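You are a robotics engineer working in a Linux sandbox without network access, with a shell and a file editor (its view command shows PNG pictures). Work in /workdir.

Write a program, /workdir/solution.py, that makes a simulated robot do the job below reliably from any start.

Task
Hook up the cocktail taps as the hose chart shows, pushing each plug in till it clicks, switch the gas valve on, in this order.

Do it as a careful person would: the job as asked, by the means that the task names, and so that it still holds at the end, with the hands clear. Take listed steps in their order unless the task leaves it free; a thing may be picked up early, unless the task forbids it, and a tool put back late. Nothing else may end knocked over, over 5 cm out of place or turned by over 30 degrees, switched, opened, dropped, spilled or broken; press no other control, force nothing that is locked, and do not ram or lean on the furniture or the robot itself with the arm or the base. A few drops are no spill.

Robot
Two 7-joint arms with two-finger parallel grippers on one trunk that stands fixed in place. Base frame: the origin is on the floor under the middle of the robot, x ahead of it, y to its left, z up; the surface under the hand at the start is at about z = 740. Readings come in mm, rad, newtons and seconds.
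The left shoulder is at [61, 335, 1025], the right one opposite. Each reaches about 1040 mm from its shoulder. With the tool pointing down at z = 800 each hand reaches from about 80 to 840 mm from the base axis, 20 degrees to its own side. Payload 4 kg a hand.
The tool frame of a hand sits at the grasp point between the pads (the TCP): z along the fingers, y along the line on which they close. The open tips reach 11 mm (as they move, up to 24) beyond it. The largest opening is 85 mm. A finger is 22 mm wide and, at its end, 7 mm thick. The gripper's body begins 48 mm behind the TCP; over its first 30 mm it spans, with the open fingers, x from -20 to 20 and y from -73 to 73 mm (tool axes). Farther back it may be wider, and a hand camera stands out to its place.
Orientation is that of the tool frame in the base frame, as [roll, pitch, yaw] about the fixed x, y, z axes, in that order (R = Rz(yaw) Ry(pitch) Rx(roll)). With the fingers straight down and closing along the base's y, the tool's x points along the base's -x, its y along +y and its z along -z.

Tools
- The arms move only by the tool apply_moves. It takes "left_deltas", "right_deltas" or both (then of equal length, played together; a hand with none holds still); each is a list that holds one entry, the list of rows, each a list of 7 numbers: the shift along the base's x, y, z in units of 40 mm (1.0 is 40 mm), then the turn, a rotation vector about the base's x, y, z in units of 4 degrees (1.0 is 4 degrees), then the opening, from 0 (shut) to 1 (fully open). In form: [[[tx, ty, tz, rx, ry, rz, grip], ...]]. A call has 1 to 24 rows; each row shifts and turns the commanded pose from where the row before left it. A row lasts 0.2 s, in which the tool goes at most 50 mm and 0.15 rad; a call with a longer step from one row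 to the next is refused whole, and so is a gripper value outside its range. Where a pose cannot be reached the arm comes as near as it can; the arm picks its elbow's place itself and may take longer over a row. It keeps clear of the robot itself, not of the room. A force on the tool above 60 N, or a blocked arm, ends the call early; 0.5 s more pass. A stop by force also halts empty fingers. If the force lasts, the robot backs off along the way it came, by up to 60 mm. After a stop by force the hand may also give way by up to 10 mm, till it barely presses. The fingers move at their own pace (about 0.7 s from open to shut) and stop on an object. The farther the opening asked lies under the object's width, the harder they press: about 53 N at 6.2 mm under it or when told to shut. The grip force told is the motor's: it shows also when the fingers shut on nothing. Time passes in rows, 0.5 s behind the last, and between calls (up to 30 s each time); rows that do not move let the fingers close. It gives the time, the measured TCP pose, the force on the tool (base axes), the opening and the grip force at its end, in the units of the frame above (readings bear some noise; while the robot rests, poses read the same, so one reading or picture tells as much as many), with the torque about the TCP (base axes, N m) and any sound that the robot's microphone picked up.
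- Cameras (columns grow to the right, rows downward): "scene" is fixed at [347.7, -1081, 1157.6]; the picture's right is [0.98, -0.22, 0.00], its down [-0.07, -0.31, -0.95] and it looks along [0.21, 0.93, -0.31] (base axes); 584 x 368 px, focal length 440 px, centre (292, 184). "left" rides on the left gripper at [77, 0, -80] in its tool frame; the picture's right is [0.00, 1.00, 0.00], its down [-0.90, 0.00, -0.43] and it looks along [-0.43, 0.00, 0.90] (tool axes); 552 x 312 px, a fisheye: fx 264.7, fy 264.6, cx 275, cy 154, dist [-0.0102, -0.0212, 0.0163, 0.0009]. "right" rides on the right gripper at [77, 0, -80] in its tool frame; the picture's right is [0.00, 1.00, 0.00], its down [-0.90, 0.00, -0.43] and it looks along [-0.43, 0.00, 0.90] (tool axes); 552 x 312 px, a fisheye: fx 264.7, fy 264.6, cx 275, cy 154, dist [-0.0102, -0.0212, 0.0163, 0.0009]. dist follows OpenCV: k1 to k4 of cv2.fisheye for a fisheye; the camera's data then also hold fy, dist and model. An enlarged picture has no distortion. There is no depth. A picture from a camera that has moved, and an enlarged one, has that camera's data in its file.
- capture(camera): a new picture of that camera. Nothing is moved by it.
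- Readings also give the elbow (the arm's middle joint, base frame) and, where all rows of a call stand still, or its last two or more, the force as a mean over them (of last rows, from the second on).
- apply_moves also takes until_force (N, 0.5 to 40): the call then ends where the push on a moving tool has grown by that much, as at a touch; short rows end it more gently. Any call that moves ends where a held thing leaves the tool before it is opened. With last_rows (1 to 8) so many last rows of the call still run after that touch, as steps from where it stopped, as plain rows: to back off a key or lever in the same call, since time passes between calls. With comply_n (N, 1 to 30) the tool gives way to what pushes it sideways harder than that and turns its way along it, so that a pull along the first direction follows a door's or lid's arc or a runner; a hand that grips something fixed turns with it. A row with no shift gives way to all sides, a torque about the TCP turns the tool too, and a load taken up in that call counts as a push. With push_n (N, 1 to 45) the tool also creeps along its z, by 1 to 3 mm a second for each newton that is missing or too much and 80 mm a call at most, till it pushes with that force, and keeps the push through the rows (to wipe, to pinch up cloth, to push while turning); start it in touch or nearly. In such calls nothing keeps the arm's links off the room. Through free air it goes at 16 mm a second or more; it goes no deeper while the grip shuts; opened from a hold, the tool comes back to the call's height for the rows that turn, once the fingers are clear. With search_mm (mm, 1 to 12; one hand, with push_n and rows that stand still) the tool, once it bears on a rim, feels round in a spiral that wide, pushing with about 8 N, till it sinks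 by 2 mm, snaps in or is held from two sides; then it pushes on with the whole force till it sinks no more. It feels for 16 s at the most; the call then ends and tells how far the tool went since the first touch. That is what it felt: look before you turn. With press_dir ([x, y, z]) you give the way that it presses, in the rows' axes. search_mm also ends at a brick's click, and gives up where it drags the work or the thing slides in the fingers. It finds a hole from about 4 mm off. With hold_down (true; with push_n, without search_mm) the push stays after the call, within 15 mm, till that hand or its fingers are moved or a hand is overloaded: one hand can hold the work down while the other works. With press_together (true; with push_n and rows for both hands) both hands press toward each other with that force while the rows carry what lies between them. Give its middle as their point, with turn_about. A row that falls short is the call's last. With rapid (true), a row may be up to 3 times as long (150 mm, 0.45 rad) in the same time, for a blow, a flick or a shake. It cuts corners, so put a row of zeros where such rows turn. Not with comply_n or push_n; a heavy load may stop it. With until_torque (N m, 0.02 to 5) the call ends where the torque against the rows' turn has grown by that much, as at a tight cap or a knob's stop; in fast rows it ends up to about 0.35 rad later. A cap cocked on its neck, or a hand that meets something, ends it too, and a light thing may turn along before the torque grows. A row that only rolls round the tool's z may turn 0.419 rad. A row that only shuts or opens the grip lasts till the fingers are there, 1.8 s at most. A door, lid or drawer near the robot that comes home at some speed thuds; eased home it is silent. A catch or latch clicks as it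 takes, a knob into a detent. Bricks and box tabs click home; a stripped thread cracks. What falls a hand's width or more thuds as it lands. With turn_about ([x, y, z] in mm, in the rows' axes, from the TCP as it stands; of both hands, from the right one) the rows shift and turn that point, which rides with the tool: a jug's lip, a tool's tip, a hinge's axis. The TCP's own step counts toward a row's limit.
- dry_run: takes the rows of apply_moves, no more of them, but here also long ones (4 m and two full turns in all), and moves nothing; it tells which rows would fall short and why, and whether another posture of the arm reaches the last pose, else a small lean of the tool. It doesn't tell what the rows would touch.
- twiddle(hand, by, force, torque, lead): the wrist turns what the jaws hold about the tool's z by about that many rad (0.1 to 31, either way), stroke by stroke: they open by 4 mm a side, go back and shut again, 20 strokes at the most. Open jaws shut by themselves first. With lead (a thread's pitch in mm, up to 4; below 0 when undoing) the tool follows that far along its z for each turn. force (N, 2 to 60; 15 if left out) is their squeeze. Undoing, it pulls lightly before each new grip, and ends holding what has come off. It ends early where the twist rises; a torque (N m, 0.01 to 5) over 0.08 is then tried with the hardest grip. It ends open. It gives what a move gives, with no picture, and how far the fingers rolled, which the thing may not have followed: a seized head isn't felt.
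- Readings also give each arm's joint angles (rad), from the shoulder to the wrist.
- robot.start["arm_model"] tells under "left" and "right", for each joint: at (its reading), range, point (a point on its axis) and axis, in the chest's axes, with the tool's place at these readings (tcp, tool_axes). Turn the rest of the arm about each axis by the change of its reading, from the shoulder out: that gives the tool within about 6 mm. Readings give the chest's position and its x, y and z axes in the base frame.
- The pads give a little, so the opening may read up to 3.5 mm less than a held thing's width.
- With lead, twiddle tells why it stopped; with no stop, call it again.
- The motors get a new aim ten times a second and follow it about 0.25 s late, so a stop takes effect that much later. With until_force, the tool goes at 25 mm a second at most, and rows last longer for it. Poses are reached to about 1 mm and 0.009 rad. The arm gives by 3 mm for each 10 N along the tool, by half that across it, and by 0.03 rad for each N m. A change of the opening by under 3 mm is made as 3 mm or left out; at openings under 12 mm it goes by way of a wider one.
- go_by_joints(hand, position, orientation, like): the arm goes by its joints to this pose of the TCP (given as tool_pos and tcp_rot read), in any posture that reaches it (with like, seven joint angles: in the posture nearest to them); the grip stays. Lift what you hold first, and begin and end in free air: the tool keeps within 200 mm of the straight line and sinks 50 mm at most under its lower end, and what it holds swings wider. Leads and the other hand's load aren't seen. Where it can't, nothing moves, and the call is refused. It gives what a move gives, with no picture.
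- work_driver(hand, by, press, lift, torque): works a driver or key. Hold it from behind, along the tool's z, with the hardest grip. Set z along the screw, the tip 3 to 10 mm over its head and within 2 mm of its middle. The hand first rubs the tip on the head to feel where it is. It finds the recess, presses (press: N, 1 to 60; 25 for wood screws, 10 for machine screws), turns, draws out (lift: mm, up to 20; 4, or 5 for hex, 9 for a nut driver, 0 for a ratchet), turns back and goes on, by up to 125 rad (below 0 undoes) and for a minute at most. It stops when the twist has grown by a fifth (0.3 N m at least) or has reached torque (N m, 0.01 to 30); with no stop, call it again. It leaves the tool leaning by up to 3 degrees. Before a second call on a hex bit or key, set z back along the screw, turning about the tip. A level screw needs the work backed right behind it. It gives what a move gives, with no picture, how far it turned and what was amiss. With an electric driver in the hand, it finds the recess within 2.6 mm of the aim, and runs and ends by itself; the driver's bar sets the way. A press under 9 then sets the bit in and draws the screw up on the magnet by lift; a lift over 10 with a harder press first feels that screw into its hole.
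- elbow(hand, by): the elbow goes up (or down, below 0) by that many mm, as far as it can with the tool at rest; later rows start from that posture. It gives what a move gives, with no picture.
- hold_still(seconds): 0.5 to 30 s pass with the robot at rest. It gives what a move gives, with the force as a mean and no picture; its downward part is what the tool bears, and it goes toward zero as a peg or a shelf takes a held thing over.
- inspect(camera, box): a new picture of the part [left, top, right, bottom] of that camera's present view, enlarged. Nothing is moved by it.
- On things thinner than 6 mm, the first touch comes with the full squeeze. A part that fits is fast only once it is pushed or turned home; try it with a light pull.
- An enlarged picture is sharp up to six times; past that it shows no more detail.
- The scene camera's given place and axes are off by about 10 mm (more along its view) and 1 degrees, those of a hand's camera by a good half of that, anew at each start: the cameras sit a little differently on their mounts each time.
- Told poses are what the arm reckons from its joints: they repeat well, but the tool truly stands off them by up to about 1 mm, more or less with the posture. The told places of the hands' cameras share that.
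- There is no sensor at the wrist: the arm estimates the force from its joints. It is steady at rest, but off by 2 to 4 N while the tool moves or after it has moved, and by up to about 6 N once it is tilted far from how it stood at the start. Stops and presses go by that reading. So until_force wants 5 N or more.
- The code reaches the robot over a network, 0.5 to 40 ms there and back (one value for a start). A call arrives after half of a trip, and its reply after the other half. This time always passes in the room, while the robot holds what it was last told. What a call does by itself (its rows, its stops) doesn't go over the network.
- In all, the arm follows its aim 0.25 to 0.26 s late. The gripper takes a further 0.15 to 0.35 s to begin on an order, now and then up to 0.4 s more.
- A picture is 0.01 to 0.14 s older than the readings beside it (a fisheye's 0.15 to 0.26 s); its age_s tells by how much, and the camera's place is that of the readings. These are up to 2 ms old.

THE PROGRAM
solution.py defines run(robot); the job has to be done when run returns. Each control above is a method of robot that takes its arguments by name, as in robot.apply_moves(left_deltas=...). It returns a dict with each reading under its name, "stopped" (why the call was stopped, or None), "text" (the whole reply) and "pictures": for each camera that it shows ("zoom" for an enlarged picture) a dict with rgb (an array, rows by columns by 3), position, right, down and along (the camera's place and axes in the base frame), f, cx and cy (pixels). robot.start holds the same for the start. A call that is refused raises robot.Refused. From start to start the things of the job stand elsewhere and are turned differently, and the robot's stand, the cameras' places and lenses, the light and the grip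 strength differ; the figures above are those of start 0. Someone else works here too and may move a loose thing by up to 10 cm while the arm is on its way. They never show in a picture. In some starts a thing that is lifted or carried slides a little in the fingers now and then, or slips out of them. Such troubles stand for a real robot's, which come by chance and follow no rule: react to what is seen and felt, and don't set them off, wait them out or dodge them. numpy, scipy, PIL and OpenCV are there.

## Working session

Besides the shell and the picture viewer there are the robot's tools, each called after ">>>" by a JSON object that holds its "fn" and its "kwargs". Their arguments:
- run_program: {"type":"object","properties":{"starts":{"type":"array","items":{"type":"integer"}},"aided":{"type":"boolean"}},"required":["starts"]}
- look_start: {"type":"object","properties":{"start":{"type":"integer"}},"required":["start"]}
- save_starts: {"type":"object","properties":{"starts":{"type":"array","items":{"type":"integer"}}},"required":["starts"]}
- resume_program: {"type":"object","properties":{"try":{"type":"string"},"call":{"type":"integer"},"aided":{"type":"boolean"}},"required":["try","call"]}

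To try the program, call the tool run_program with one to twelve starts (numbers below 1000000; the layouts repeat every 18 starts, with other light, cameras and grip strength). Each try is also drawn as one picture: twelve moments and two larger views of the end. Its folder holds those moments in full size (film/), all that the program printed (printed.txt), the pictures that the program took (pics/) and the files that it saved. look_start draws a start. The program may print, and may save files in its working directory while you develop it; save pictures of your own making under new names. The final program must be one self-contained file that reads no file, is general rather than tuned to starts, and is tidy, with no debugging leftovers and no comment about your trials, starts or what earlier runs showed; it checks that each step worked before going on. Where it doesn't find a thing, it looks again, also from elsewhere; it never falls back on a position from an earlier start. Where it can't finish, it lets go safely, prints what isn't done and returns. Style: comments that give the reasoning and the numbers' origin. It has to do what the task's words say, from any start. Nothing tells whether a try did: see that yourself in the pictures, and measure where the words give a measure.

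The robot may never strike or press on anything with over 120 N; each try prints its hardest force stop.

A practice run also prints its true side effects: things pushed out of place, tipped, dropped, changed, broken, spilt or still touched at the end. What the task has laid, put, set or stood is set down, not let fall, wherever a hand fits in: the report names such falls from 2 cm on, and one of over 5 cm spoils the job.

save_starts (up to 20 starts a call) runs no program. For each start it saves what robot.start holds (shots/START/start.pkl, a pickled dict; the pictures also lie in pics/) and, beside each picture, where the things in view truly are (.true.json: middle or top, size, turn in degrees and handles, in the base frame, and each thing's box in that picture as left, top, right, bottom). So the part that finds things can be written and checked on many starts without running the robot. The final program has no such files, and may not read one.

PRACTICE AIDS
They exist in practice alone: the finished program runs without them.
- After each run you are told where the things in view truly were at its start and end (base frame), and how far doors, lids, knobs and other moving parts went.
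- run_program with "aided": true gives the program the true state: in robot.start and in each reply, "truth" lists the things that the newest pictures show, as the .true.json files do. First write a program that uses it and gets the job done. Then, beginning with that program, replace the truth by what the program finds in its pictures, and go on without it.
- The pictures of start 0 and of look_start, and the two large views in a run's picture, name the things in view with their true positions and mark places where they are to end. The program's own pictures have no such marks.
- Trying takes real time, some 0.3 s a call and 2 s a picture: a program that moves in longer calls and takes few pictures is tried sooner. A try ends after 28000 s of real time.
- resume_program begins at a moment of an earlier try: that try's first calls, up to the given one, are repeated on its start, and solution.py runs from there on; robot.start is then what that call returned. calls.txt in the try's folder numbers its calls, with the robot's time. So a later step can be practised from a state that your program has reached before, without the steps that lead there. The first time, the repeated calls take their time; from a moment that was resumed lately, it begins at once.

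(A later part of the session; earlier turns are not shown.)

```bash
cd /workdir && cat src/g_rig.py
```

```text
# ---------------------------------------------------------------------------- the arms

HANDS = ("left", "right")
SIDE = {"left": 1, "right": -1}
OTHER = {"left": "right", "right": "left"}
FULL_GAP = 85.0
HAND_LENGTH = 309.0                      # from the wrist to the grasp point, by the arm model
REACH = (280.0, 705.0)                   # of the wrist from the shoulder, by the elbow's range
ROW_UNITS = np.array([40.0] * 3 + [4.0] * 3)     # of a row's shift and turn
DOWN = np.diag([-1.0, 1.0, -1.0])        # fingers down, the camera on the robot's side


@dataclass
class Pose:
    """A tool pose. The camera looks toward `yaw`; `tilt` leans the hand back from there
    and `roll` leans it to the right, which is a turn about a held plug's own axis."""
    at: np.ndarray
    yaw: float = 0.0
    tilt: float = 0.0
    roll: float = 0.0

    @property
    def angles(self):
        return np.array([self.yaw, self.tilt, self.roll])

    @property
    def axes(self):
        turn = Rotation.from_euler("ZXY", [self.yaw, self.roll, -self.tilt], degrees=True)
        return turn.as_matrix() @ DOWN

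    def shifted(self, by):
        return Pose(self.at + by, *self.angles)

    def toward(self, goal, share):
        return Pose(self.at + share * (goal.at - self.at),
                    *(self.angles + share * (goal.angles - self.angles)))

    @classmethod
    def placing(cls, tool_point, at, yaw, tilt, roll=0.0):
        """The pose that brings a point given in the tool's frame to `at`."""
        pose = cls(np.asarray(at, float), yaw, tilt, roll)
        return pose.shifted(-pose.axes @ tool_point)


def leaning(lean, yaw):
    """The tilt and roll that lean a hand toward the robot when it is turned by `yaw`."""
    return lean * math.cos(math.radians(yaw)), -lean * math.sin(math.radians(yaw))


class Rig:
    """The robot's two arms and their cameras, moved by absolute poses."""

    def __init__(self, robot):
        self.robot = robot
        self.reading = robot.start
        self.opening = {hand: min(FULL_GAP, self.gap(hand)) for hand in HANDS}
        self.yaw = {hand: 0.0 for hand in HANDS}     # tells a yaw of 190 from one of -170
        self.clicks = 0                              # how often a latch has been heard
        self.mount, self.lens, self.shoulder = {}, {}, {}
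        chest = np.array(self.reading["chest axes"]).T
        for hand in HANDS:
            picture, axes = robot.start["pictures"][hand], self.axes(hand)
            camera_axes = np.array([picture[k] for k in ("right", "down", "along")]).T
            self.lens[hand] = picture
            self.shoulder[hand] = (self.reading["chest position"]
                                   + chest @ robot.start["arm_model"][hand]["point"][1])
            self.mount[hand] = (axes.T @ (picture["position"] - self.at(hand)),
                                Rotation.from_matrix(axes.T @ camera_axes).as_matrix())

    def at(self, hand):
        return np.array(self.reading[hand + "_tool_pos"], float)

    def axes(self, hand):
        return Rotation.from_euler("xyz", self.reading[hand + "_tcp_rot"]).as_matrix()

    def gap(self, hand):
        return self.reading[hand + "_finger_gap"]

    def force(self, hand):
        return np.array(self.reading[hand + "_ft_force"], float)

    def pose(self, hand):
        turn = Rotation.from_matrix(self.axes(hand) @ DOWN)
        yaw, roll, pitch = turn.as_euler("ZXY", degrees=True)
        return Pose(self.at(hand), self.yaw[hand] + wrap(yaw - self.yaw[hand]), -pitch, roll)

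    # -- moving

    def rows(self, paths, step, rest):
        """Rows that take the hands through their poses in step with each other, by at
        most `step` mm and 7.5 degrees a row, and then let them rest."""
        tracks = {hand: [self.pose(hand)] for hand in paths}
        for k in range(max(len(path) for path in paths.values())):
            legs = {hand: (tracks[hand][-1], path[min(k, len(path) - 1)])
                    for hand, path in paths.items()}
            count = max(math.ceil(max(distance(a.at, b.at) / step, distance(a.angles, b.angles) / 7.5))
                        for a, b in legs.values()) or 1
            for hand, (a, b) in legs.items():
                tracks[hand] += [a.toward(b, n / count) for n in range(1, count + 1)]
        rows = {hand: [] for hand in paths}
        for hand, track in tracks.items():
            at, track = track[0].at, track + track[-1:] * rest
            for before, after in zip(track, track[1:]):
                shift = self.within_reach(hand, after).at - at
                shift *= 49 / max(np.linalg.norm(shift), 49)     # the rest goes into later rows
                spin = Rotation.from_matrix(after.axes @ before.axes.T).as_rotvec(degrees=True)
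                rows[hand].append(np.r_[shift, spin])
                at = at + shift
        return rows

    def play(self, rows, **options):
        """Play rows for one hand or both. Gives why they were stopped, or None."""
        for first in range(0, max(len(r) for r in rows.values()), 24):
            deltas = {hand + "_deltas": [[[*map(float, row / ROW_UNITS), self.opening[hand] / FULL_GAP]
                                          for row in r[first:first + 24]]]
                      for hand, r in rows.items()}
            self.reading = self.robot.apply_moves(**deltas, **options)
            self.clicks += "snap" in self.reading["text"]
            for hand in rows:
                self.yaw[hand] = self.pose(hand).yaw
            if self.reading["stopped"]:
                break
        return self.reading["stopped"]

    def move(self, paths, step=44.0, rest=0, **options):
        """Move each hand of `paths` along its poses, then stand still for `rest` rows.

        Tells whether they got there. A picture is up to 0.26 s old, so an exact one
        needs some rows of rest first.
        """
        stopped = self.play(self.rows(paths, step, rest), **options)
        return not stopped and all(self.arrived(hand, path[-1]) for hand, path in paths.items())

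    def arrived(self, hand, pose):
        return (distance(self.at(hand), self.within_reach(hand, pose).at) < 10
                and np.abs(self.pose(hand).angles - pose.angles).max() < 4)

    def shift(self, hand, by, **options):
        return self.move({hand: [self.pose(hand).shifted(by)]}, **options)

    def grip(self, hand, opening):
        self.opening[hand] = opening
        self.play({hand: [np.zeros(6)]})

    def press(self, hand, way):
        """Push harder step by step, till a latch clicks or the wrist gives way; then ease off.

        Under load the arm bends askew, which would jam a plug. So each step also takes
        back the hand's turn, and yields to the sideways force by 0.2 mm a newton.
        """
        start, axes, idle, clicks = self.at(hand), self.axes(hand), self.force(hand), self.clicks
        asked = np.zeros(6)
        for _ in range(16):
            load = self.force(hand) - idle
            turn = Rotation.from_matrix(axes @ self.axes(hand).T).as_rotvec(degrees=True)
            if self.clicks > clicks or load @ way < -46 or np.linalg.norm(turn) > 1.6:
                break
            row = np.r_[3.5 * way + 0.2 * (load - (load @ way) * way), turn]
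            asked += row
            if self.play({hand: [row]}):
                return                           # the stop has eased it off
        asked[:3] -= self.at(hand) - start
        self.play({hand: [-asked / 3] * 3})

    # -- reach and posture

    def arm(self, hand, pose):
        """The line from the shoulder to the wrist."""
        return pose.at - HAND_LENGTH * pose.axes[:, 2] - self.shoulder[hand]

    def stretch(self, hand, pose):
        return np.linalg.norm(self.arm(hand, pose))

    def reaches(self, hand, pose, margin=0.0):
        return REACH[0] + margin < self.stretch(hand, pose) < REACH[1] - margin

    def within_reach(self, hand, pose):
        """The pose, pushed away from the shoulder or drawn level toward it if need be."""
        arm = self.arm(hand, pose)
        if np.linalg.norm(arm) < REACH[0]:
            return pose.shifted(REACH[0] * unit(arm) - arm)
        level = arm * [1, 1, 0]
        excess = np.linalg.norm(level) - math.sqrt(max(REACH[1] ** 2 - arm[2] ** 2, 0))
        return pose.shifted(-excess * unit(level)) if excess > 0 else pose

    def well_poised(self, hand):
        """Whether the arm is still in the working posture, away from its joints' ends."""
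        joints = self.reading[hand + "_joint angles"]
        return joints[1] > 0 and -2.3 < joints[2] < 0.3 and joints[4] < 0 and joints[5] < 0

    def tool_for(self, hand, joints):
        """The tool's place and axes at these joint angles, by the robot's own arm model."""
        model = self.robot.start["arm_model"][hand]
        turn, shift = np.eye(3), np.zeros(3)
        for axis, point, change in zip(model["axis"], model["point"], joints - np.array(model["at"])):
            joint = Rotation.from_rotvec(unit(axis) * change).as_matrix()
            shift = shift + turn @ (point - joint @ point)
            turn = turn @ joint
        chest = np.array(self.reading["chest axes"]).T
        return (self.reading["chest position"] + chest @ (turn @ model["tcp"] + shift),
                chest @ turn @ np.array(model["tool_axes"]).T)

    def turn_wrist_over(self, hand):
        """Take up the working posture: elbow out and joint 6 bent the negative way.

        Joint 7 is then near the middle of its range with the camera facing the units,
        so that the hand can take plugs that point left or right and turn them the short
        way, without a twist in the hose. The wrist goes over high up and out to the
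        side, clear of the gas bottle and the taps. Both arms read the same angles.
        """
        now = np.array(self.reading[hand + "_joint angles"])
        work = np.array([-0.9, 0.35, -1.0, 1.6, -2.8, -1.35, -0.4])
        out = np.array([-0.6, 0.2, -0.4, 1.6, 0.1, 1.35, np.clip(now[6], -2.5, 2.5)])
        legs = [work] if now[5] < 0 and now[4] < 0 else [out, (out + work) / 2, work]
        for joints in legs:                      # if one is refused, the next may still find a way
            self.go_by_joints(hand, *self.tool_for(hand, joints), joints)
        self.yaw[hand] = 0.0
        return self.well_poised(hand)

    def go_by_joints(self, hand, at, axes, like):
        """Go to a pose in the posture nearest to these joint angles; tells whether it was allowed."""
        try:
            self.reading = self.robot.go_by_joints(
                hand=hand, position=at.tolist(), like=list(map(float, like)),
                orientation=Rotation.from_matrix(axes).as_euler("xyz").tolist())
        except self.robot.Refused:
            return False
        return True

    def swing_aloft(self, pose):
        """Take the left hand to a high pose. The upper arm stands nearly upright there,
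        and rows would leave it to chance which way it tips afterwards. So the posture
        is named: the elbow points 60 degrees to the left of the wrist."""
        arm = self.arm("left", pose)
        like = [-math.atan2(arm[1], arm[0]) - 1.05, 0.3, -1.45, 1.1, -2.6, -1.7, -0.73 - math.radians(pose.yaw)]
        self.go_by_joints("left", pose.at, pose.axes, like)
        self.move({"left": [pose]}, step=15, rest=8)         # meanwhile the hose stops swinging

    def brace(self, hand, way):
        """Put the elbow where joints 5 and 6 best share a push. Each gives way at about
        9 N m, so that one alone bears only 28 N at the hand's length."""
        def lever():
            joints = np.array(self.reading[hand + "_joint angles"])
            tcp, *nudged = (self.tool_for(hand, joints + nudge)[0] for nudge in (0, *0.01 * np.eye(7)[4:6]))
            return np.abs((np.array(nudged) - tcp) @ way).max(), self.reading[hand + "_elbow"][2]

        tried = [lever()]
        for by in (50, -100, -60):
            self.reading = self.robot.elbow(hand=hand, by=by)
            tried.append(lever())
        if tried[-1] != min(tried):
            self.reading = self.robot.elbow(hand=hand, by=float(min(tried)[1] - tried[-1][1]))

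    # -- looking

    def _view(self, hand, picture):
        return View(picture, self.at(hand), self.axes(hand), self.mount[hand], hand)

    def start_views(self):
        return [self._view(hand, self.lens[hand]) for hand in HANDS]

    def capture(self, hand):
        return self._view(hand, self.robot.capture(camera=hand)["pictures"][hand])

    def zoom(self, hand, points):
        """An enlarged picture that takes in these places, as far as the camera sees them."""
        whole = self._view(hand, self.lens[hand])
        height, width = whole.rgb.shape[:2]
        uv = whole.pixel(np.reshape(points, (-1, 3)))
        low = np.clip(np.floor(uv.min(0)), [60, 0], [width - 100, height - 40])
        high = np.clip(np.ceil(uv.max(0)), low + 40, [width - 60, height])
        reply = self.robot.inspect(camera=hand, box=[int(v) for v in (*low, *high)])
        return self._view(hand, reply["pictures"]["zoom"])
```

```bash
cd /workdir && cat src/h_bench.py
```

```text
# ---------------------------------------------------------------------------- what lies where

FINGER_TIP = 23.5                # the nearly shut fingers reach so far beyond the grasp point
PAD_HALF = 11.0
FINGER = 7.0                     # a finger's thickness at its end
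# The hand's outline by depth along the tool's z: half its thickness, half its width when
# shut, and what the width gains of the opening. From the task's figures and from the
# other hand's pictures of it.
OUTLINE = np.array([(-130, 40, 45, 0), (-82, 38, 60, 0), (-65, 20, 63, 0.25), (-45, 20, 55, 0.35),
                    (-22, 20, 34, 0.7), (-10, 13, 16, 1), (FINGER_TIP, PAD_HALF, FINGER, 1)])
CAMERA_CORNERS = np.array([(100, y, z) for y in (-25, 25) for z in (-62, -100)], float)
YAW_RANGE = {"left": -205.0, "right": -155.0}    # each wrist turns a full round from here
OPENING = 28.0                   # 6 mm of room on either side of a plug
HOLD_TILT = 8.0                  # leaning back so far keeps the knuckles off the fronts
HOLD_ALONG = -2.0                # the pads' middle, from the middle of the body
FIRM_ROLL = 10.0                 # rolled farther, the pads don't reach under a lying plug's axis
DRAW_HEIGHT = 100.0              # a hose is drawn with its head over the other plugs
DRAWN_SPAN = 533.0               # its tail then lies so far behind, measured along the table
HANG_HEIGHT = 585.0              # a hose hangs 530 down from a level head,
HANG_BEHIND = 110.0              # and so far behind it
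HANG_LINE = 420.0                # a high hand nearer than this x would have its wrist over the shoulder
LANDING = np.array([450.0, 120.0, TABLE])        # both the high left hand and the low right get here


@dataclass
class Grip:
    """A way to take a plug, and where the plug then is in the tool's frame. Only a firm
    grip will do for pushing it in; the others serve to tow it to a better place."""
    hand: str
    plug: Plug
    pose: Pose
    opening: float = OPENING
    along: float = HOLD_ALONG
    firm: bool = True
    cost: float = 0.0

    def __post_init__(self):
        self.note(self.plug, self.pose.at, self.pose.axes)

    def note(self, plug, tcp, axes):
        self.middle, self.axis = (plug.at - tcp) @ axes, plug.axis @ axes

    def holding(self, at, yaw, roll=0.0):
        """The pose that holds the plug level, with its middle at `at`."""
        tilt = math.degrees(math.atan2(self.axis[2], -self.axis[0]))
        return Pose.placing(self.middle, at, yaw, tilt, roll)


class Bench:
    """What is known of the plugs, and where the hands can go among them."""

    def __init__(self, rig, station):
        self.rig, self.station = rig, station
        self.loose = []              # the plugs on the table, as last seen
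        self.seated = {}             # port: the colour of the plug in it
        self.tops = []               # the newest top views of the whole counter
        self.misses = []             # places where nothing came of trying for a plug
        self.too_far = set()         # (hand, port): the arm didn't get there after all

    def miss(self, plug, along=10.0):
        self.misses.append(plug.at + along * plug.axis)

    def missed(self, at, within=35.0):
        return sum(distance(at, miss) < within for miss in self.misses)

    def heads(self):
        """The hoses lie along the row; their left ends are called heads, the right ones tails."""
        return [plug for plug in self.loose if plug.axis @ self.station.left > 0]

    def likely_tail(self, head):
        """The plug that lies most nearly a hose's length behind this one, or None."""
        tails = [plug for plug in self.loose if plug.colour == head.colour
                 and plug.axis @ head.axis < 0 < (head.at - plug.at) @ head.axis
                 and -45 < distance(plug.at, head.at) - HOSE_SPAN < 20]
        return min(tails, key=lambda plug: abs(distance(plug.at, head.at) - HOSE_SPAN), default=None)

    # -- room

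    def room(self, pose, opening):
        """By how many mm the hand clears the fronts and the plugs that sit in them."""
        def halves(depths):
            return (np.interp(depths, OUTLINE[:, 0], OUTLINE[:, 1]),
                    np.interp(depths, OUTLINE[:, 0], OUTLINE[:, 2] + OUTLINE[:, 3] * opening / 2))

        station, depths = self.station, np.linspace(OUTLINE[0, 0], FINGER_TIP, 32)
        thick, wide = halves(depths)
        # Across the hand: the flat linkage, and farther back the round body.
        corners = ((np.minimum(thick, 20), wide), (thick, 0 * wide), (0.8 * thick, np.minimum(0.6 * thick, wide)))
        hull = np.vstack([np.c_[i * x, j * y, depths] for x, y in corners for i in (-1, 1) for j in (-1, 1)]
                         + [CAMERA_CORNERS])
        hull = pose.at + hull @ pose.axes.T
        beside = np.abs(station.side(hull) + 2 * UNIT_PITCH) - 2 * UNIT_PITCH - FRONT[0] / 2
        least = np.max([station.out(hull), beside, hull[:, 2] - TABLE - FRONT[1]], 0).min()
        for port in self.seated:                 # the plug, and the hose as far as it stands out
            points = station.socket(port) - np.arange(0, 70, 10)[:, None] * station.inward
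            x, y, z = ((points - pose.at) @ pose.axes).T
            thick, wide = halves(z)
            fingers = np.max([np.abs(x) - thick, np.abs(y) - wide, z - FINGER_TIP], 0)
            camera = np.max([-x, x - 100, np.abs(y) - 25, z + 62], 0)
            least = min(least, np.min([fingers, camera]) - PLUG_RADIUS)
        return least

    def taken(self, points, tops, plug):
        """Whether hoses, or plugs other than `plug`, lie at these places."""
        taken = np.any([top.taken(points) for top in tops], 0)
        for other in self.loose:
            if distance(other.at, plug.at) > 12:
                along, across = ((points - other.at) @ heading(other.yaw + a) for a in (0, 90))
                taken |= (np.abs(along) < 19) & (np.abs(across) < 11)
                taken |= (np.abs(along - 3) < 29) & (np.abs(across) < 5)
        return taken

    # -- grips

    def facing(self, hand, yaw):
        return (yaw - YAW_RANGE[hand]) % 360 + YAW_RANGE[hand]

    def grip_pose(self, hand, at, yaw, roll, opening):
        """The pose with the fingers astride `at` and their lowest corner on the table."""
        pose = Pose(at, self.facing(hand, yaw), HOLD_TILT * (abs(roll) <= FIRM_ROLL), roll)
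        half = (opening + 2 * PLUG_RADIUS) / 4 + FINGER                  # half way shut
        lowest = at[2] + pose.axes[2, 2] * FINGER_TIP - np.abs(pose.axes[2, :2]) @ [PAD_HALF, half]
        return pose.shifted(pose.axes[:, 2] * (TABLE - 0.3 - lowest) / pose.axes[2, 2])

    def grip_in_socket(self, hand, plug, roll=0.0):
        """The grip on a plug that hangs in its socket."""
        at = plug.at + HOLD_ALONG * plug.axis
        return Grip(hand, plug, Pose.placing([0, 0, 17], at, self.station.yaw, HOLD_TILT, roll))

    def push_roll(self, grip, port, spare=3):
        """The least roll with which the grip can push its plug home, or None. Rolling
        about the plug's axis brings the wrist nearer to the shoulder."""
        for roll in -SIDE[grip.hand] * np.arange(0, 49, 3):
            pose = grip.holding(self.station.home(port), self.station.yaw, roll)
            if self.rig.reaches(grip.hand, pose, spare + 0.3 * abs(roll)) and self.room(pose, OPENING) > -3:
                return roll
        return None

    def pushers(self, port):
        """The hands that can serve this socket, with reach to spare for a plug that has slid."""
        plug = Plug("", self.station.home(port), self.station.inward)
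        return [hand for hand in HANDS if (hand, port) not in self.too_far
                and self.push_roll(self.grip_in_socket(hand, plug), port, 10) is not None]

    def can_take(self, hands, at, yaw):
        """Whether one of the hands could take a plug there firmly and with ease, hoses aside."""
        for hand, roll in itertools.product(hands, (0, -FIRM_ROLL, FIRM_ROLL)):
            pose = self.grip_pose(hand, at, yaw, roll, OPENING)
            if self.rig.reaches(hand, pose, 20) and self.room(pose, OPENING) > 15:
                return True
        return False

    def best_grip(self, plug, hands, takers, tops):
        """The most promising grip by one of `hands`, or None. A firm one by one of the
        `takers` costs under 20 where nothing is in the way; the others cost more."""
        grips = []
        # Along the plug, opening, radius there, cost. The last two: nipple and ferrule.
        for along, opening, radius, cost in ((HOLD_ALONG, OPENING, 8, 0), (HOLD_ALONG, 23, 8, 3),
                                             (-6, 23, 8, 6), (2, 23, 8, 8),
                                             (30, 18, 3.5, 28), (-30, 20, 4.5, 32)):
            at = plug.at + along * heading(plug.yaw)
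            across = np.linspace(radius + 3.5, opening / 2 + FINGER, 4)
            swept = [at + a * heading(plug.yaw) + b * heading(plug.yaw + 90)
                     for a in np.linspace(-PAD_HALF, PAD_HALF, 6) for b in (*across, *-across)]
            cost += 200 * self.taken(np.array(swept), tops, plug).mean() + 15 * self.missed(at, 3)
            on_body = abs(along) < BODY_HALF
            for hand, roll in itertools.product(hands, (0, -5, 5, -10, 10, -16, 16)):
                pose = self.grip_pose(hand, at, plug.yaw, roll, opening)
                room = self.room(pose, opening)
                if room > 0 and self.rig.reaches(hand, pose, 3):
                    firm = on_body and abs(roll) <= FIRM_ROLL and hand in takers
                    extra = 20 * (on_body and not firm) + abs(roll) / 3 + 2 * max(4 - room, 0)
                    extra += self.rig.stretch(hand, pose) / 300
                    grips.append(Grip(hand, plug, pose, opening, along, firm, cost + extra))
        return min(grips, key=lambda grip: grip.cost, default=None)

    def rake_pose(self, hand, plug, inward):
        """Shut fingers beside the plug's hose, set to draw it inward (1) or outward (-1); or None.

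        With their thin way across the hose and leaning that way by 33 degrees they take
        the least room: their outer corner can then stand 16 mm from the fronts.
        """
        station, behinds = self.station, np.roll([45, 80, 115], -self.missed(plug.at))
        for behind, way in itertools.product(behinds, (SIDE[hand], -SIDE[hand])):
            hose, lean = plug.at - behind * plug.axis, inward * way
            corner = station.place(max(station.out(hose) + 18 * inward, 16), station.side(hose), 1)
            pose = Pose.placing([0, -lean * FINGER, FINGER_TIP], corner, station.yaw + 90 * way, 0, 33 * lean)
            if self.room(pose, 0) > 0 and self.rig.reaches(hand, pose):
                return pose
        return None

    def free_spot(self, plug, yaw, carrier, takers, tops, fits):
        """The nearest clear place that `fits`, where the carrier can set the plug down
        and one of the takers can take it; or None."""
        spots = np.array([self.station.place(out, side, PLUG_RADIUS)
                          for out in np.arange(90, COUNTER_DEPTH - 60, 10)
                          for side in np.arange(COUNTER_ENDS[1] + 60, COUNTER_ENDS[0] - 100, 15)])
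        spots = spots[fits(spots) & (distance(spots, plug.at) > 35)]
        if not len(spots):
            return None
        patch = grid([0, 0, 0], heading(yaw), heading(yaw + 90), 32, 32, 4.0).reshape(-1, 3)
        crowd = self.taken(spots[:, None] + patch, tops, plug).mean(1)
        # Going backward would push the plug into a loop of its own hose.
        backward = np.maximum((plug.at - spots) @ heading(plug.yaw), 0)
        cost = distance(spots, plug.at) + 2 * backward + 2500 * crowd + 40 * (crowd > 0)
        return next((spot for spot in spots[np.argsort(cost)]
                     if self.can_take([carrier], spot, yaw) and self.can_take(takers, spot, yaw)), None)

    # -- hanging a hose up and laying it down

    def aloft(self, lead, at, yaw):
        """The pose that holds a head high up. The hand has to lean for that: toward the top
        by up to 27 degrees for the range of joint 6, and farther where reach demands it."""
        least = max(27 - (TABLE + HANG_HEIGHT - at[2]) / 3.5, 0)
        poses = [lead.holding(at, self.station.yaw + yaw, -roll) for roll in np.arange(least, 58, 3)]
        return next((pose for pose in poses if self.rig.reaches("left", pose, 20)), poses[-1])

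    def laying(self, lead, spot):
        """The poses that lay a hanging hose down with its tail at `spot`; the first is over it.

        Once the tip has touched, the head goes as much to the left as down, so the tail
        topples the right way and stays. Near the robot the head is turned and led askew.
        """
        station, ahead = self.station, max(HANG_LINE - spot[0], 0)
        first, last = np.degrees(np.arccos([min(ahead / HANG_BEHIND, 0.9), ahead / DRAWN_SPAN]))
        over = (spot - 75 * station.left + HANG_BEHIND * heading(station.yaw + first)
                + (HANG_HEIGHT - PLUG_RADIUS) * UP)
        touch = over + 25 * station.left - 65 * UP
        end = spot + DRAWN_SPAN * heading(station.yaw + last) + (DRAW_HEIGHT - PLUG_RADIUS) * UP
        return [self.aloft(lead, over, first)] + [
            self.aloft(lead, touch + share * (end - touch), first + share * (last - first))
            for share in (0, 0.1, 0.25, 0.5, 1)]

    def landing(self, lead, top):
        """The clearest place for the hanging tail in the strip that both arms can serve."""
        station, rig = self.station, self.rig
        farthest = min(COUNTER_DEPTH - 65, station.out(HANG_LINE * station.inward) + HANG_BEHIND + 20)
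        middle = station.place((farthest + 95) / 2, station.side(LANDING), PLUG_RADIUS)
        spots = grid(middle, station.left, station.inward, 80, (farthest - 95) / 2, 8).reshape(-1, 3)
        patch = grid([0, 0], [1, 0], [0, 1], 60, 44, 4).reshape(-1, 2)
        weights = np.exp(-((patch / [45, 26]) ** 2).sum(1))      # it lands within about 15 mm
        crowd = top.taken(spots[:, None] + patch @ [station.left, station.inward]) @ weights / weights.sum()
        cost = (2000 * crowd + distance(spots, middle - 20 * station.left) / 3
                + [60 * self.missed(spot, 45) for spot in spots])
        return next((spot for spot in spots[np.argsort(cost)]
                     if all(self.can_take(["right"], spot, station.yaw - 90 + turn) for turn in (-12, 12))
                     and all(rig.reaches("left", pose, 10) for pose in self.laying(lead, spot))), middle)
```

```bash
cd /workdir && sed -n 1,340p src/i_job.py
```

```text
# ---------------------------------------------------------------------------- the job

CRUISE = 165.0                   # at this height the fingers clear the units and the valve
LOOKOUT = (223.0, 370.0)         # out and up: from here a camera sees the counter's whole depth
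LOOKOUT_SIDES = {"left": -80.0, "right": -620.0}
APART = 420.0                    # between the hands, so that neither wrist is in the way
CARRY = 190.0                    # a hose held at both ends sags by less than this
AT_EASE = 400.0                  # a hose with one end in rests with the other so far to the side
DOORSTEP = 62.0                  # plugs come down so far out, inside the finished hoses' loops
VALVE_OPENING = 42.0             # the fingers then bear 7 mm inside the handle's ends
SURE, DOUBTFUL = 0.7, 0.45       # scores: a plug for sure; worth an enlarged picture


class Job:
    def __init__(self, robot):
        self.rig = Rig(robot)
        self.station = self.bench = self.links = None
        self.held = {}               # hand: its grip
        self.left_at = None          # where a plug last left the fingers
        self.strangers = []          # the other hoses' plugs, as they lay when this one was begun
        self.valve_open = False

    # -- getting about

    def rise(self, hand):
        pose = self.rig.pose(hand)
        short = TABLE + CRUISE - pose.at[2]
        return [pose.shifted(short * UP)] if short > 25 else []

    def travel(self, goals, rest=3):
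        """Take empty hands to these poses, over everything. Tells whether they got there."""
        for again in (False, True):
            for hand in goals:
                if again or not self.rig.well_poised(hand):
                    self.poise(hand)
            if self.rig.move({hand: self.rise(hand) + [goal] for hand, goal in goals.items()}, rest=rest):
                return True
        return False

    def poise(self, hand):
        """Go back to the working posture, from well above and before the equipment."""
        station, pose = self.station, self.rig.pose(hand)
        clear = station.place(max(station.out(pose.at), 180), station.side(pose.at),
                              max(pose.at[2] - TABLE, 300))
        self.rig.move({hand: self.rise(hand) + [Pose(clear, *pose.angles)]})
        self.rig.turn_wrist_over(hand)

    def lookout(self, side):
        return Pose(self.station.place(LOOKOUT[0], side, LOOKOUT[1]), self.station.yaw)

    def make_way(self, hand, at):
        """Send the other hand aside, if it is empty, as this one is to go to `at`."""
        other = OTHER[hand]
        now, way = self.rig.at(other), SIDE[other]
        limit = way * self.station.side(at) + APART
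        if other not in self.held and (way * self.station.side(now) < limit - 20 or now[2] < TABLE + 300):
            self.travel({other: self.lookout(way * max(limit, way * LOOKOUT_SIDES[other]))}, rest=0)

    # -- getting to know the place

    def find_units(self):
        """Place the row roughly, looking round from above if the first pictures don't show it."""
        rig = self.rig
        self.station = find_station(rig.start_views())
        for hand in ("right", "left"):
            if not (rig.turn_wrist_over(hand) or rig.turn_wrist_over(hand)):
                raise Failure(f"the {hand} arm can't take up its working posture")
        for yaw in (0, -25, 25):
            if self.station is None:
                rig.move({hand: [Pose(np.array([330, 230 * SIDE[hand], TABLE + 400]), yaw, 15)]
                          for hand in HANDS}, rest=3)
                self.station = find_station([rig.capture(hand) for hand in HANDS])
        if self.station is None:
            raise Failure("the row of units isn't seen")

    def read_links(self):
        """Read the chart behind the row, from a second and third place if need be."""
        rig, station = self.rig, self.station
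        for out, side, height, tilt in ((135, -310, 520, 52), (170, -400, 480, 55), (100, -250, 560, 45),
                                        (200, -340, 540, 48)):
            at = station.place(out, side, height)
            hand = "left" if at[1] > 0 else "right"
            self.make_way(hand, at)
            self.travel({hand: Pose(at, station.yaw, tilt)}, rest=1)
            places = chart_blocks(rig.capture(hand), station)
            if places is not None:
                self.links = read_chart(rig.zoom(hand, places[::20, ::20]), station)
            self.poise(hand)
            if self.links:
                return
        raise Failure("the hose chart can't be read")

    def calibrate(self):
        """Look at the sockets from several sides: turning about them tells an offset
        of a camera on its hand from an offset of the whole row."""
        rig, told, views = self.rig, dict(self.rig.mount), []
        for extra in (0, 25):
            for sides, yaw, distance, height in (((0, -425), 0, 120, 200), ((-85, -595), 40, 110, 190),
                                                 ((-85, -595), -40, 110, 190), ((-255, -680), 0, 80, 180)):
                facing = self.station.yaw + yaw
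                aims = {hand: self.station.place(0, side + extra, height + extra)
                        for hand, side in zip(HANDS, sides)}
                self.travel({hand: Pose(aim - distance * heading(facing), facing, 15)
                             for hand, aim in aims.items()})
                for hand, aim in aims.items():
                    around = grid([*aim[:2], TABLE + SOCKET_HEIGHT], self.station.left, UP, 150, 50, 50)
                    views.append((hand, rig.zoom(hand, around)))
            station, mounts, counts = calibrate(views, self.station, told)
            if min(counts.values()) >= 9:
                self.station, rig.mount = station, mounts
                return
        raise Failure("too few sockets are seen")

    # -- finding plugs

    def look_down(self, hand, middle, half_length, half_depth):
        station = self.station
        middle = np.array([middle[0], middle[1], TABLE])
        corners = [middle + i * (half_length + 25) * station.left + j * half_depth * station.inward
                   for i in (-1, 1) for j in (-1, 1)]
        return TopView(self.rig.zoom(hand, corners), middle, half_length, half_depth, station)

    def seek(self, colour, tops, behind, most):
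        """The plugs of this colour in the top views, of which there are `most` at the most.
        Doubtful finds get an enlarged look."""
        sources = {plug: top.view.hand for top in tops for plug in top.plugs(colour, 10, behind)}
        found = []
        for plug in distinct(sources)[:most + 4]:
            if DOUBTFUL < plug.score < SURE and len(found) <= most:
                view = self.rig.zoom(sources[plug], grid(plug.at, [1, 0, 0], [0, 1, 0], 50, 50, 50))
                plug = fit_lying(view, plug)
            elif plug.score < SURE:
                continue
            if plug.score > DOUBTFUL + 0.1:
                found.append(plug)
        return found

    def survey(self, shift, behind):
        """Look over the whole counter with both hands; `shift` changes the point of view."""
        bench = self.bench
        self.travel({hand: self.lookout(LOOKOUT_SIDES[hand] + shift) for hand in HANDS})
        bench.tops = [self.look_down(hand, self.station.place(180, LOOKOUT_SIDES[hand] + half, 0), 190, 180)
                      for hand in HANDS for half in (160, -170)]
        wanting = [colour for *ports, colour in self.links for port in ports if port not in bench.seated]
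        bench.loose = [plug for colour in sorted(set(wanting))
                       for plug in self.seek(colour, bench.tops, behind, wanting.count(colour))]

    def look_closely(self, hand, plug):
        """Hover over a plug and place it exactly. Gives the top view, or None if it has gone."""
        over = plug.at + 32 * heading(plug.yaw)      # the plug is then 12 degrees off the vertical
        pose = Pose(np.array([over[0], over[1], TABLE + CRUISE]), self.bench.facing(hand, plug.yaw))
        self.make_way(hand, pose.at)
        if not self.travel({hand: pose}):
            return None
        top = self.look_down(hand, plug.at, 55, 55)
        finds = top.plugs(plug.colour, 3, plug.at - HOSE_SPAN * plug.axis) + [fit_lying(top.view, plug)]
        near = [seen for seen in finds if distance(seen.at, plug.at) < 30 and seen.score > DOUBTFUL + 0.05]
        if not near:
            return None
        seen = max(near, key=lambda seen: seen.score - distance(seen.at, plug.at) / 100)
        plug.at, plug.axis, plug.score = seen.at, seen.axis, seen.score
        return top

    # -- taking plugs and setting them down

    def holds(self, grip):
        """By the opening: a body is 16 mm thick, a nipple or ferrule 7 to 9, and the pads give."""
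        low, high = (13.0, 17.5) if abs(grip.along) < BODY_HALF else (3.0, 11.0)
        return self.held.get(grip.hand) is grip and low < self.rig.gap(grip.hand) < high

    def held_plug(self, grip):
        """The plug where the grip has it, by the arm's readings."""
        axes = self.rig.axes(grip.hand)
        return Plug(grip.plug.colour, self.rig.at(grip.hand) + axes @ grip.middle, axes @ grip.axis)

    def descend(self, hand, pose):
        """Go down along the fingers, the last part by feel. Gives how far short they stay."""
        rig, back = self.rig, -pose.axes[:, 2]
        if (rig.move({hand: [pose.shifted(120 * back), pose.shifted(55 * back)]}, step=30)
                and rig.move({hand: [pose.shifted(10 * back)]}, step=5, until_force=10)):
            rig.move({hand: [pose]}, step=2.5, until_force=10)
        return distance(rig.at(hand), pose.at)

    def close_on(self, grip):
        """Go down to the grip and shut. Tells whether the plug is held; if not, the hand is up again."""
        rig, hand = self.rig, grip.hand
        rig.opening[hand] = grip.opening
        short = self.descend(hand, grip.pose)
        if short < 9:                                # else the fingers stand on something, above the plug
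            rig.grip(hand, 0)
            self.held[hand] = grip
        if not self.holds(grip):
            self.let_go(hand, grip.opening + 3)
            return False
        grip.firm &= short < 3
        grip.note(grip.plug, rig.at(hand), rig.axes(hand))
        grip.middle[1] = 0                           # shutting has centred it
        return True

    def let_go(self, hand, opening=OPENING):
        if hand in self.held:
            self.left_at = self.held_plug(self.held.pop(hand)).at
        self.rig.grip(hand, opening)
        self.rig.shift(hand, -110 * self.rig.axes(hand)[:, 2], step=25)

    def rake(self, hand, plug):
        """Draw a plug that can't be gripped away from the fronts or the edge, by its hose."""
        rig, inward = self.rig, 1 if self.station.out(plug.at) > COUNTER_DEPTH / 2 else -1
        pose = self.bench.rake_pose(hand, plug, inward)
        if pose:
            rig.opening[hand] = 0.0
            if self.travel({hand: pose.shifted(-170 * pose.axes[:, 2])}):
                if self.descend(hand, pose) < 14:
                    rig.shift(hand, (85 + 10 * inward) * inward * self.station.inward, step=5, until_force=20)
                rig.shift(hand, -110 * pose.axes[:, 2], step=25)
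            rig.opening[hand] = OPENING

    def take(self, plug, takers, tops):
        """One try at gripping the plug, firmly with one of the takers if that can be done.
        Gives the grip, or None if the plug has to be looked for anew."""
        bench, free = self.bench, [hand for hand in HANDS if hand not in self.held]
        grip = bench.best_grip(plug, free, takers, tops)
        hand = grip.hand if grip else min(free, key=lambda hand: distance(plug.at, self.rig.shoulder[hand]))
        self.rig.opening[hand] = OPENING
        top = self.look_closely(hand, plug)
        grip = top and bench.best_grip(plug, [hand], takers, [top])
        if grip and self.close_on(grip):
            return grip
        out = self.station.out(plug.at)              # past the edge a plug sags, and is seen amiss
        if out > COUNTER_DEPTH - 15 or (top and not grip and not 80 < out < COUNTER_DEPTH - 80):
            self.rake(hand, plug)
        bench.miss(plug, grip.along if grip else 10)
        return None

    def put_down(self, grip, takers=(), tops=(), fits=None, yaw=None):
        """Set the held plug down: on a clear spot that `fits`, if one is found, else where it is."""
        rig, hand, plug = self.rig, grip.hand, grip.plug
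        if fits and self.holds(grip):
            held, start = self.held_plug(grip), rig.pose(hand)
            yaw = start.yaw if yaw is None else self.bench.facing(hand, yaw)
            plug.at, plug.axis = held.at + (TABLE + PLUG_RADIUS - held.at[2]) * UP, heading(held.yaw)
            spot = self.bench.free_spot(plug, yaw, hand, takers, tops, fits)
            if spot is not None:
                self.make_way(hand, spot)
                # On a long way the fingers must clear other plugs, on a short one only hoses.
                height = max(held.at[2] - spot[2], min(20 + distance(spot, plug.at) / 8, 50))
                over = Pose.placing(grip.middle, spot + height * UP, yaw, grip.pose.tilt,
                                    np.clip(grip.pose.roll, -16, 16))
                lifted = start.shifted((spot[2] + height - held.at[2]) * UP)
                rig.move({hand: [lifted, over]}, step=15, until_force=15)
        if self.holds(grip):
            rig.shift(hand, (TABLE + PLUG_RADIUS + 1 - self.held_plug(grip).at[2]) * UP, step=8, until_force=8)
        plug.axis = heading(self.held_plug(grip).yaw)
        self.let_go(hand, grip.opening)
        plug.at = np.array([*self.left_at[:2], TABLE + PLUG_RADIUS])

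    def fetch(self, plug, takers, tops, fits, yaw=None):
        """Get a firm grip on the plug with one of the takers, towing it to a better place
        that `fits` if need be. Gives the grip, or None if it has to be looked for anew."""
        for _ in range(3):
            grip = self.take(plug, takers, tops)
            if grip is None or grip.firm:
                return grip
            self.put_down(grip, takers, tops, fits, yaw)
        return None

    # -- getting a hose out of the heap, and finding its other end

    def pull(self, lead, goal):
        """Take the held head to this pose; tells whether it is there. This goes by feel, as
        the tail may catch in a finished hose; it is then given slack and pulled harder."""
        for force in (12, 16, 20):
            way = goal.at - self.rig.at("left")
            there = self.rig.move({"left": [goal]}, step=20, until_force=force)
            if there or not self.holds(lead):
                break
            self.rig.shift("left", -40 * unit(way), step=20)
        return there and self.holds(lead)

    def hang(self, lead):
        """Lift the hose by its head till it hangs free, so that whatever lay on it slides off.

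        A rising hose leaves the table within 300 mm of its head. So it is first drawn so
        far past the finished hoses, and then slips out from under them without lifting them.
        """
        station, head = self.station, self.held_plug(lead)
        side = max([0] + [PORT_SIDES[port] + 320 for port in self.bench.seated])
        out = min(np.clip(station.out(head.at), 140, 220), station.out(HANG_LINE * station.inward))
        drawn = station.place(out, max(side, station.side(head.at)), DRAW_HEIGHT)
        self.make_way("left", station.place(out, side, 0))
        return all(self.pull(lead, goal) for goal in (
            self.rig.pose("left").shifted((drawn - head.at) * UP), lead.holding(drawn, station.yaw + 90),
            *(self.bench.aloft(lead, station.place(out, side, height), 90) for height in (450, HANG_HEIGHT))))

    def lay_down(self, lead):
        """Lay the hanging hose on top of the others, with its tail in a clear place. Gives that place."""
        rig, station, bench = self.rig, self.station, self.bench
        side = station.side(LANDING)
        self.travel({"right": self.lookout(min(side - 150, station.side(rig.at("left")) - APART))})
        spot = bench.landing(lead, self.look_down("right", station.place(180, side, 0), 150, 180))
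        over, *down = bench.laying(lead, spot)
        self.make_way("left", over.at)
        rig.swing_aloft(over)
        rig.move({"left": down}, step=22)
        return spot

    def watch_tail(self, lead, spot):
        """The plug that lies a hose's length behind the held head, or None; and the top view."""
        station, head, side = self.station, self.held_plug(lead), self.station.side(spot)
        self.travel({"right": self.lookout(side - 40)})
        top = self.look_down("right", station.place(180, side, 0), 130, 180)
        tails = [plug for plug in self.seek(head.colour, [top], head.at, 2)
                 if plug.axis @ head.axis < 0 and -90 < distance(plug.at, head.at) - HOSE_SPAN < 30]
        return min(tails, default=None, key=lambda plug: (
            distance(plug.at, spot) - 200 * plug.score + 40 * self.bench.missed(plug.at))), top

    def one_hose(self, lead, grip):
        """Whether the two held plugs are ends of one hose: it then comes taut as the hands part."""
        rig = self.rig
        rig.shift("right", 5 * UP, rest=2)
        line = self.held_plug(lead).at - self.held_plug(grip).at
        before, way = rig.force("right"), unit(line)
        rig.shift("left", (HOSE_SPAN + 45) * way - line, step=3, rest=2, until_force=8)
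        taut = rig.reading["stopped"] or (rig.force("right") - before) @ way > 3
        span = distance(self.held_plug(lead).at, self.held_plug(grip).at)
        rig.shift("left", (HOSE_SPAN - 25 - span) * way, step=20)
        return bool(taut) and span > HOSE_SPAN - 25 and self.holds(lead) and self.holds(grip)

    def take_tail(self, lead):
        """Get the held hose's other end into the right hand. Gives that grip, or None."""
        if not self.hang(lead):
            return None
        spot = self.lay_down(lead)
        tail, top = self.watch_tail(lead, spot)
        if tail and self.holds(lead):
            head = self.held_plug(lead)
            grip = self.fetch(tail, ["right"], [top], lambda spots: distance(spots, head.at) < HOSE_SPAN - 5)
            if grip and self.one_hose(lead, grip):
                return grip
            if grip:
```

```bash
cd /workdir && sed -n 340,670p src/i_job.py
```

```text
            if grip:
                self.put_down(grip)
        self.bench.misses.append(spot)
        return None

    # -- pushing plugs in

    def bring(self, grip, port, height):
        """Swing the held plug round to before its socket, at this height over the table.
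        If the left hand holds the hose's head, it goes along so that the hose stays slack."""
        rig, station, hand = self.rig, self.station, grip.hand
        held, start, goal = self.held_plug(grip), rig.pose(hand), PORT_SIDES[port]
        side, out, roll = station.side(held.at), station.out(held.at), self.bench.push_roll(grip, port)
        if roll is None:
            return False
        paths = {hand: [
            start.shifted((TABLE + height - held.at[2]) * UP),
            grip.holding(station.place(max((out + DOORSTEP) / 2, 100), (side + goal) / 2, height),
                         (start.yaw + station.yaw) / 2, roll / 2),
            *(grip.holding(station.place(DOORSTEP, goal, up), station.yaw, roll)
              for up in (height, SOCKET_HEIGHT))]}
        if hand == "right" and "left" in self.held:
            lead = self.held["left"]
            sides = (side + HOSE_SPAN - 50, (side + goal) / 2 + AT_EASE + 60, goal + AT_EASE)
            outs = (station.out(self.held_plug(lead).at), 200, 200)
            paths["left"] = [lead.holding(station.place(out, side, height), station.yaw + 90)
                             for out, side in zip(outs, sides)]
        self.make_way(hand, station.place(0, -SIDE[hand] * max(-SIDE[hand] * side, -SIDE[hand] * goal), 0))
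        rig.move(paths, step=22)
        if len(paths) > 1 and not self.holds(self.held["left"]):
            self.let_go("left")                      # the head has slipped out; the tail goes on alone
            return self.holds(grip) and self.bring(grip, port, height)
        return rig.arrived(hand, paths[hand][-1]) and self.holds(grip)

    def sight_held(self, grip, socket):
        """Measure how the plug really sits in the fingers; gives where the socket is seen."""
        guess, across = self.held_plug(grip), self.rig.axes(grip.hand)[:, 1]
        view = self.rig.zoom(grip.hand, grid(guess.at + 15 * guess.axis, guess.axis, across, 50, 25, 25))
        plug = fit_held(view, guess)
        if plug.score > DOUBTFUL:
            grip.note(plug, view.tcp, view.tool_axes)
        seen = find_socket(view, self.station, socket, 4)
        return socket if seen is None else seen

    def push_home(self, hand):
        """Push from 2 mm before the socket; tells whether the latch has clicked. The catch
        lies 11 mm on; a touch much sooner is the rim, and the hand feels round for the hole."""
        rig, inward = self.rig, self.station.inward
        start, clicks = rig.at(hand), rig.clicks
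        for search in (False, True):
            if search:
                rig.play({hand: [np.zeros(6)] * 8}, push_n=15, search_mm=5, press_dir=inward.tolist())
            rig.shift(hand, 45 * inward, step=3, until_force=12)
            if (rig.at(hand) - start) @ inward > 5:
                if rig.clicks == clicks:
                    rig.press(hand, inward)
                break
        return rig.clicks > clicks

    def insert(self, grip, port):
        """Push the held plug into the socket before it and let go. Tells whether it clicked."""
        rig, station, hand = self.rig, self.station, grip.hand

        def aim(socket, gap, **options):
            roll = self.bench.push_roll(grip, port)  # None: it has slid so that the hand would strike
            return roll is not None and rig.move(
                {hand: [grip.holding(socket - (gap + TIP) * station.inward, station.yaw, roll)]}, **options)

        for attempt in range(3):
            if attempt == 1:
                rig.brace(hand, station.inward)
            if not (aim(station.socket(port), 14, step=15, rest=3) and self.holds(grip)):
                break
            seen = self.sight_held(grip, station.socket(port))
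            if not aim(seen, 8, step=6):
                break
            aim(seen, 2, step=6, until_force=10)
            if self.push_home(hand):
                self.let_go(hand)
                self.bench.seated[port] = grip.plug.colour
                return True
            rig.shift(hand, -30 * station.inward, step=5)
        return False

    # -- one hose

    def choose(self, colour):
        """The plug to begin with, or None. The outermost hose goes first, as a finished
        hose's loop could push it off the counter. A plug that points right is the last resort."""
        bench = self.bench

        def cost(head):
            tail, grip = bench.likely_tail(head), bench.best_grip(head, HANDS, ["left"], bench.tops)
            out = (self.station.out(head.at) + self.station.out((tail or head).at)) / 2
            return ((grip.cost if grip else 60) - out + 60 * (tail is None) + 40 * bench.missed(head.at)
                    + 1000 * max(SURE - head.score, 0) + 500 * (head not in bench.heads()))

        return min((plug for plug in bench.loose if plug.colour == colour), key=cost, default=None)

    def clear_way(self, chosen, port):
        """Tow one other head to the left, if the coming loop would lie over it or leave no
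        room to get it away from the fronts. Tells whether anything was touched."""
        station, bench = self.station, self.bench
        for head in bench.heads():
            margin = 70 if station.out(head.at) > 60 else 250
            if (head is not chosen and station.side(head.at) < min(PORT_SIDES[port] + margin, 70)
                    and head.score > SURE - 0.08 and bench.missed(head.at) < 3):
                grip = self.take(head, ["left"], bench.tops)
                if grip and grip.hand == "left":
                    self.put_down(grip, ["left"], bench.tops, lambda spots: station.side(spots) > 80,
                                  station.yaw + 90)
                elif grip:
                    self.put_down(grip, ["left"], bench.tops, station.on_counter)
                return True
        return False

    def lay(self, link):
        """Begin a hose: take both its ends, push the tail in and then the head."""
        station, bench, (head_port, tail_port, colour) = self.station, self.bench, link
        head = self.choose(colour)
        if head is None or self.clear_way(head, head_port):
            return
        self.strangers = [plug for plug in bench.loose if plug is not head]
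        lead = self.fetch(head, ["left"], bench.tops, station.on_counter, station.yaw + 90)
        if lead is None:
            return
        for _ in range(3):
            grip = self.take_tail(lead) if self.holds(lead) else None
            if grip is None:
                continue
            if self.bring(grip, tail_port, CARRY) and self.insert(grip, tail_port):
                if "left" in self.held:
                    self.close_loop(lead, head_port, tail_port)
                return
            if self.holds(grip):
                self.rig.move({"right": [grip.holding(
                    station.place(130, station.side(self.held_plug(grip).at), 80), station.yaw - 70)]}, step=15)
            self.put_down(grip)
        if "left" in self.held:
            self.put_down(lead, ["left"], bench.tops, station.on_counter)
            bench.miss(head)

    def close_loop(self, grip, port, partner):
        """Push in the held plug of a hose that sits in `partner` already. If that fails or
        this hand can't reach the socket, it is set down where the stiff hose is at ease."""
        station, bench, hand = self.station, self.bench, grip.hand
        anchor = station.socket(partner)
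        # The nearer the two sockets, the farther out the loop stands: it is then swung
        # higher, so that it comes down on the loose hoses and doesn't sweep them away.
        height = 235 - 0.4 * abs(PORT_SIDES[port] - PORT_SIDES[partner])
        if hand in bench.pushers(port) and self.holds(grip):
            there = self.bring(grip, port, height)
            if there and self.insert(grip, port):
                return
            if not there and self.holds(grip) and len(bench.pushers(port)) > 1:
                bench.too_far.add((hand, port))
            if self.holds(grip):
                self.rig.shift(hand, (TABLE + height - self.held_plug(grip).at[2]) * UP, step=15)
        way = math.copysign(1, partner - port)
        self.put_down(grip, bench.pushers(port), bench.tops, lambda spots: (
            np.abs(distance(spots, anchor) - AT_EASE - 30) < 35) & (way * (spots - anchor) @ station.left > 0),
            station.yaw + 80 * way)

    def finish(self, port, partner, colour, patient):
        """Fetch the loose end of the hose that sits in `partner`, and push it in.

        That end lies near where it left the fingers, and not where another hose's plug
        lay before. While `patient`, it rather looks again than take any other.
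        """
        bench, anchor = self.bench, self.station.socket(partner)

        def doubt(plug):
            lay_there = any(distance(plug.at, other.at) < 20 for other in self.strangers)
            return (min(distance(plug.at, self.left_at), 300) + 400 * lay_there
                    + 60 * bench.missed(plug.at) + 1000 * max(SURE - plug.score, 0))

        plug = min((plug for plug in bench.loose if plug.colour == colour
                    and distance(plug.at, anchor) < HOSE_SPAN + 20), key=doubt, default=None)
        if plug and (doubt(plug) < 200 or not patient):
            grip = self.fetch(plug, bench.pushers(port), bench.tops,
                              lambda spots: distance(spots, anchor) < AT_EASE + 70)
            if grip:
                self.close_loop(grip, port, partner)

    def hook_up(self, link):
        """Work on one line of the chart till both its plugs are in, looking afresh after each setback."""
        *ports, colour = link
        for attempt in range(15):
            done = [port for port in ports if port in self.bench.seated]
            if len(done) == 2:
                return
            shift = (0, 0, 70, -70)[attempt % 4]
            if done:
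                self.survey(shift, self.station.socket(done[0]))
                self.finish(sum(ports) - done[0], done[0], colour, patient=attempt % 4 != 3)
            else:
                self.survey(shift, self.station.place(180, np.mean(PORT_SIDES), 0))
                self.lay(link)
        if not all(port in self.bench.seated for port in ports):
            raise Failure(f"the hose from {PORTS[ports[0]]} to {PORTS[ports[1]]} can't be hooked up")

    # -- checking

    def look_at_port(self, port):
        """The plug that is seen in a socket, home or not, or None; and whether the hole is seen."""
        rig, station = self.rig, self.station
        socket = station.socket(port)
        over = Pose(station.place(35, PORT_SIDES[port], CRUISE), station.yaw, HOLD_TILT)
        hand = min(HANDS, key=lambda hand: rig.stretch(hand, over))
        self.make_way(hand, over.at)
        self.travel({hand: over})
        view = rig.zoom(hand, grid(socket - 25 * station.inward, station.left, station.inward, 40, 40, 40))
        return (seated_plug(view, station, port, self.bench.seated[port]),
                find_socket(view, station, socket, 3) is not None)

    def check(self):
        """Look that every plug is still home, and press home those that have come out a
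        little. Tells whether nothing was amiss."""
        station, bench, sound = self.station, self.bench, True
        for port in range(len(PORTS)):
            plug, hole = self.look_at_port(port)
            if (station.out(plug.at) < BODY_HALF + 4) if plug else not hole:
                continue
            sound, colour = False, bench.seated.pop(port)
            if plug:
                rolls = {hand: bench.push_roll(bench.grip_in_socket(hand, plug), port) or 0
                         for hand in bench.pushers(port)}
                hand = min(rolls, key=lambda hand: abs(rolls[hand]))
                grip = bench.grip_in_socket(hand, plug, rolls[hand])
                self.make_way(hand, plug.at)
                self.travel({hand: grip.pose.shifted(-120 * grip.pose.axes[:, 2])})
                if not self.close_on(grip):
                    bench.seated[port] = colour      # it is looked at again in the next round
                elif not self.insert(grip, port):
                    self.close_loop(grip, port, next(i + j - port for i, j, _ in self.links if port in (i, j)))
        return sound

    # -- the valve

    def look_at_valve(self):
        """The handle's middle and its turn from OFF, seen from over it."""
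        rig, station = self.rig, self.station
        pivot = station.place(*HANDLE_PLACE)
        self.make_way("left", pivot)
        rig.opening["left"] = 60.0
        for back, up in ((20, 95), (45, 110), (10, 80)):
            self.travel({"left": Pose(pivot - back * station.inward + up * UP, station.yaw, HOLD_TILT)})
            view = rig.zoom("left", grid(pivot, station.left, station.inward, 55, 55, 55))
            handle = find_handle(view, station)
            if handle:
                return handle
        raise Failure("the valve's handle isn't seen")

    def turn_valve(self, middle, turned, torque):
        """Turn the handle to ON with a finger behind each of its arms.

        It isn't gripped, so the hand can keep leaning toward the robot, which it needs
        for reach. The last degrees go slowly, till the stop is felt.
        """
        rig, station = self.rig, self.station
        # The fingers' inner corners touch the handle when they lag it by this angle.
        lag = math.degrees(math.atan2(PAD_HALF, VALVE_OPENING / 2)
                           + math.asin(HANDLE_HALF[1] / math.hypot(PAD_HALF, VALVE_OPENING / 2)))

        def at(turn):
            yaw = turn - lag
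            return Pose.placing([0, 0, 11], middle, station.yaw + yaw, *leaning(HOLD_TILT, yaw))

        start = at(turned - 25)
        rig.opening["left"] = VALVE_OPENING
        if (rig.move({"left": [start.shifted(70 * UP), start.shifted(30 * UP)]}, step=20)
                and rig.move({"left": [start]}, step=5, until_force=10)):
            slow = max(turned - 10, 75)
            if rig.move({"left": [at(turn) for turn in np.arange(turned - 20, slow, 5)]}, until_torque=3):
                rig.move({"left": [at(turn) for turn in np.arange(slow, 102, 1.2)]}, until_torque=torque)
            reached = rig.pose("left").yaw - station.yaw + lag
            rig.move({"left": [at(reached - 15)]})
        rig.move({"left": [rig.pose("left").shifted(70 * UP)]}, step=20)

    def open_valve(self):
        torques = [0.8, 1.5, 2.2]
        middle, turned = self.look_at_valve()
        while turned < 85:
            if not torques:
                raise Failure("the gas valve doesn't turn all the way")
            self.turn_valve(middle, turned, torques.pop(0))
            middle, turned = self.look_at_valve()
        self.valve_open = True

    # -- the whole job

    def do(self):
        self.find_units()
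        self.read_links()
        self.calibrate()
        self.bench = Bench(self.rig, self.station)
        for _ in range(3):
            # From right to left: the heads, by which the hoses are drawn, stay uncovered.
            for link in sorted(self.links, key=lambda link: -link[1]):
                self.hook_up(link)
            if self.check():
                self.open_valve()
                return
        raise Failure("the plugs don't stay in")

    def leave(self):
        """Set down whatever is still held, and take both hands up and away."""
        for grip in list(self.held.values()):
            self.put_down(grip, HANDS, self.bench.tops, self.station.on_counter)
        if self.station:
            self.travel({hand: self.lookout(LOOKOUT_SIDES[hand]) for hand in HANDS}, rest=0)

    def undone(self):
        seated = self.bench.seated if self.bench else {}
        return ([f"plug into {name}" for port, name in enumerate(PORTS) if port not in seated]
                + ["gas valve on"] * (not self.valve_open))


def run(robot):
    job = Job(robot)
    for step in (job.do, job.leave):
        try:
            step()
        except (Failure, robot.Refused) as trouble:
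            print("Stopped:", trouble)
    print("Not done: " + ", ".join(job.undone()) if job.undone() else "All hoses are in and the gas is on.")
```

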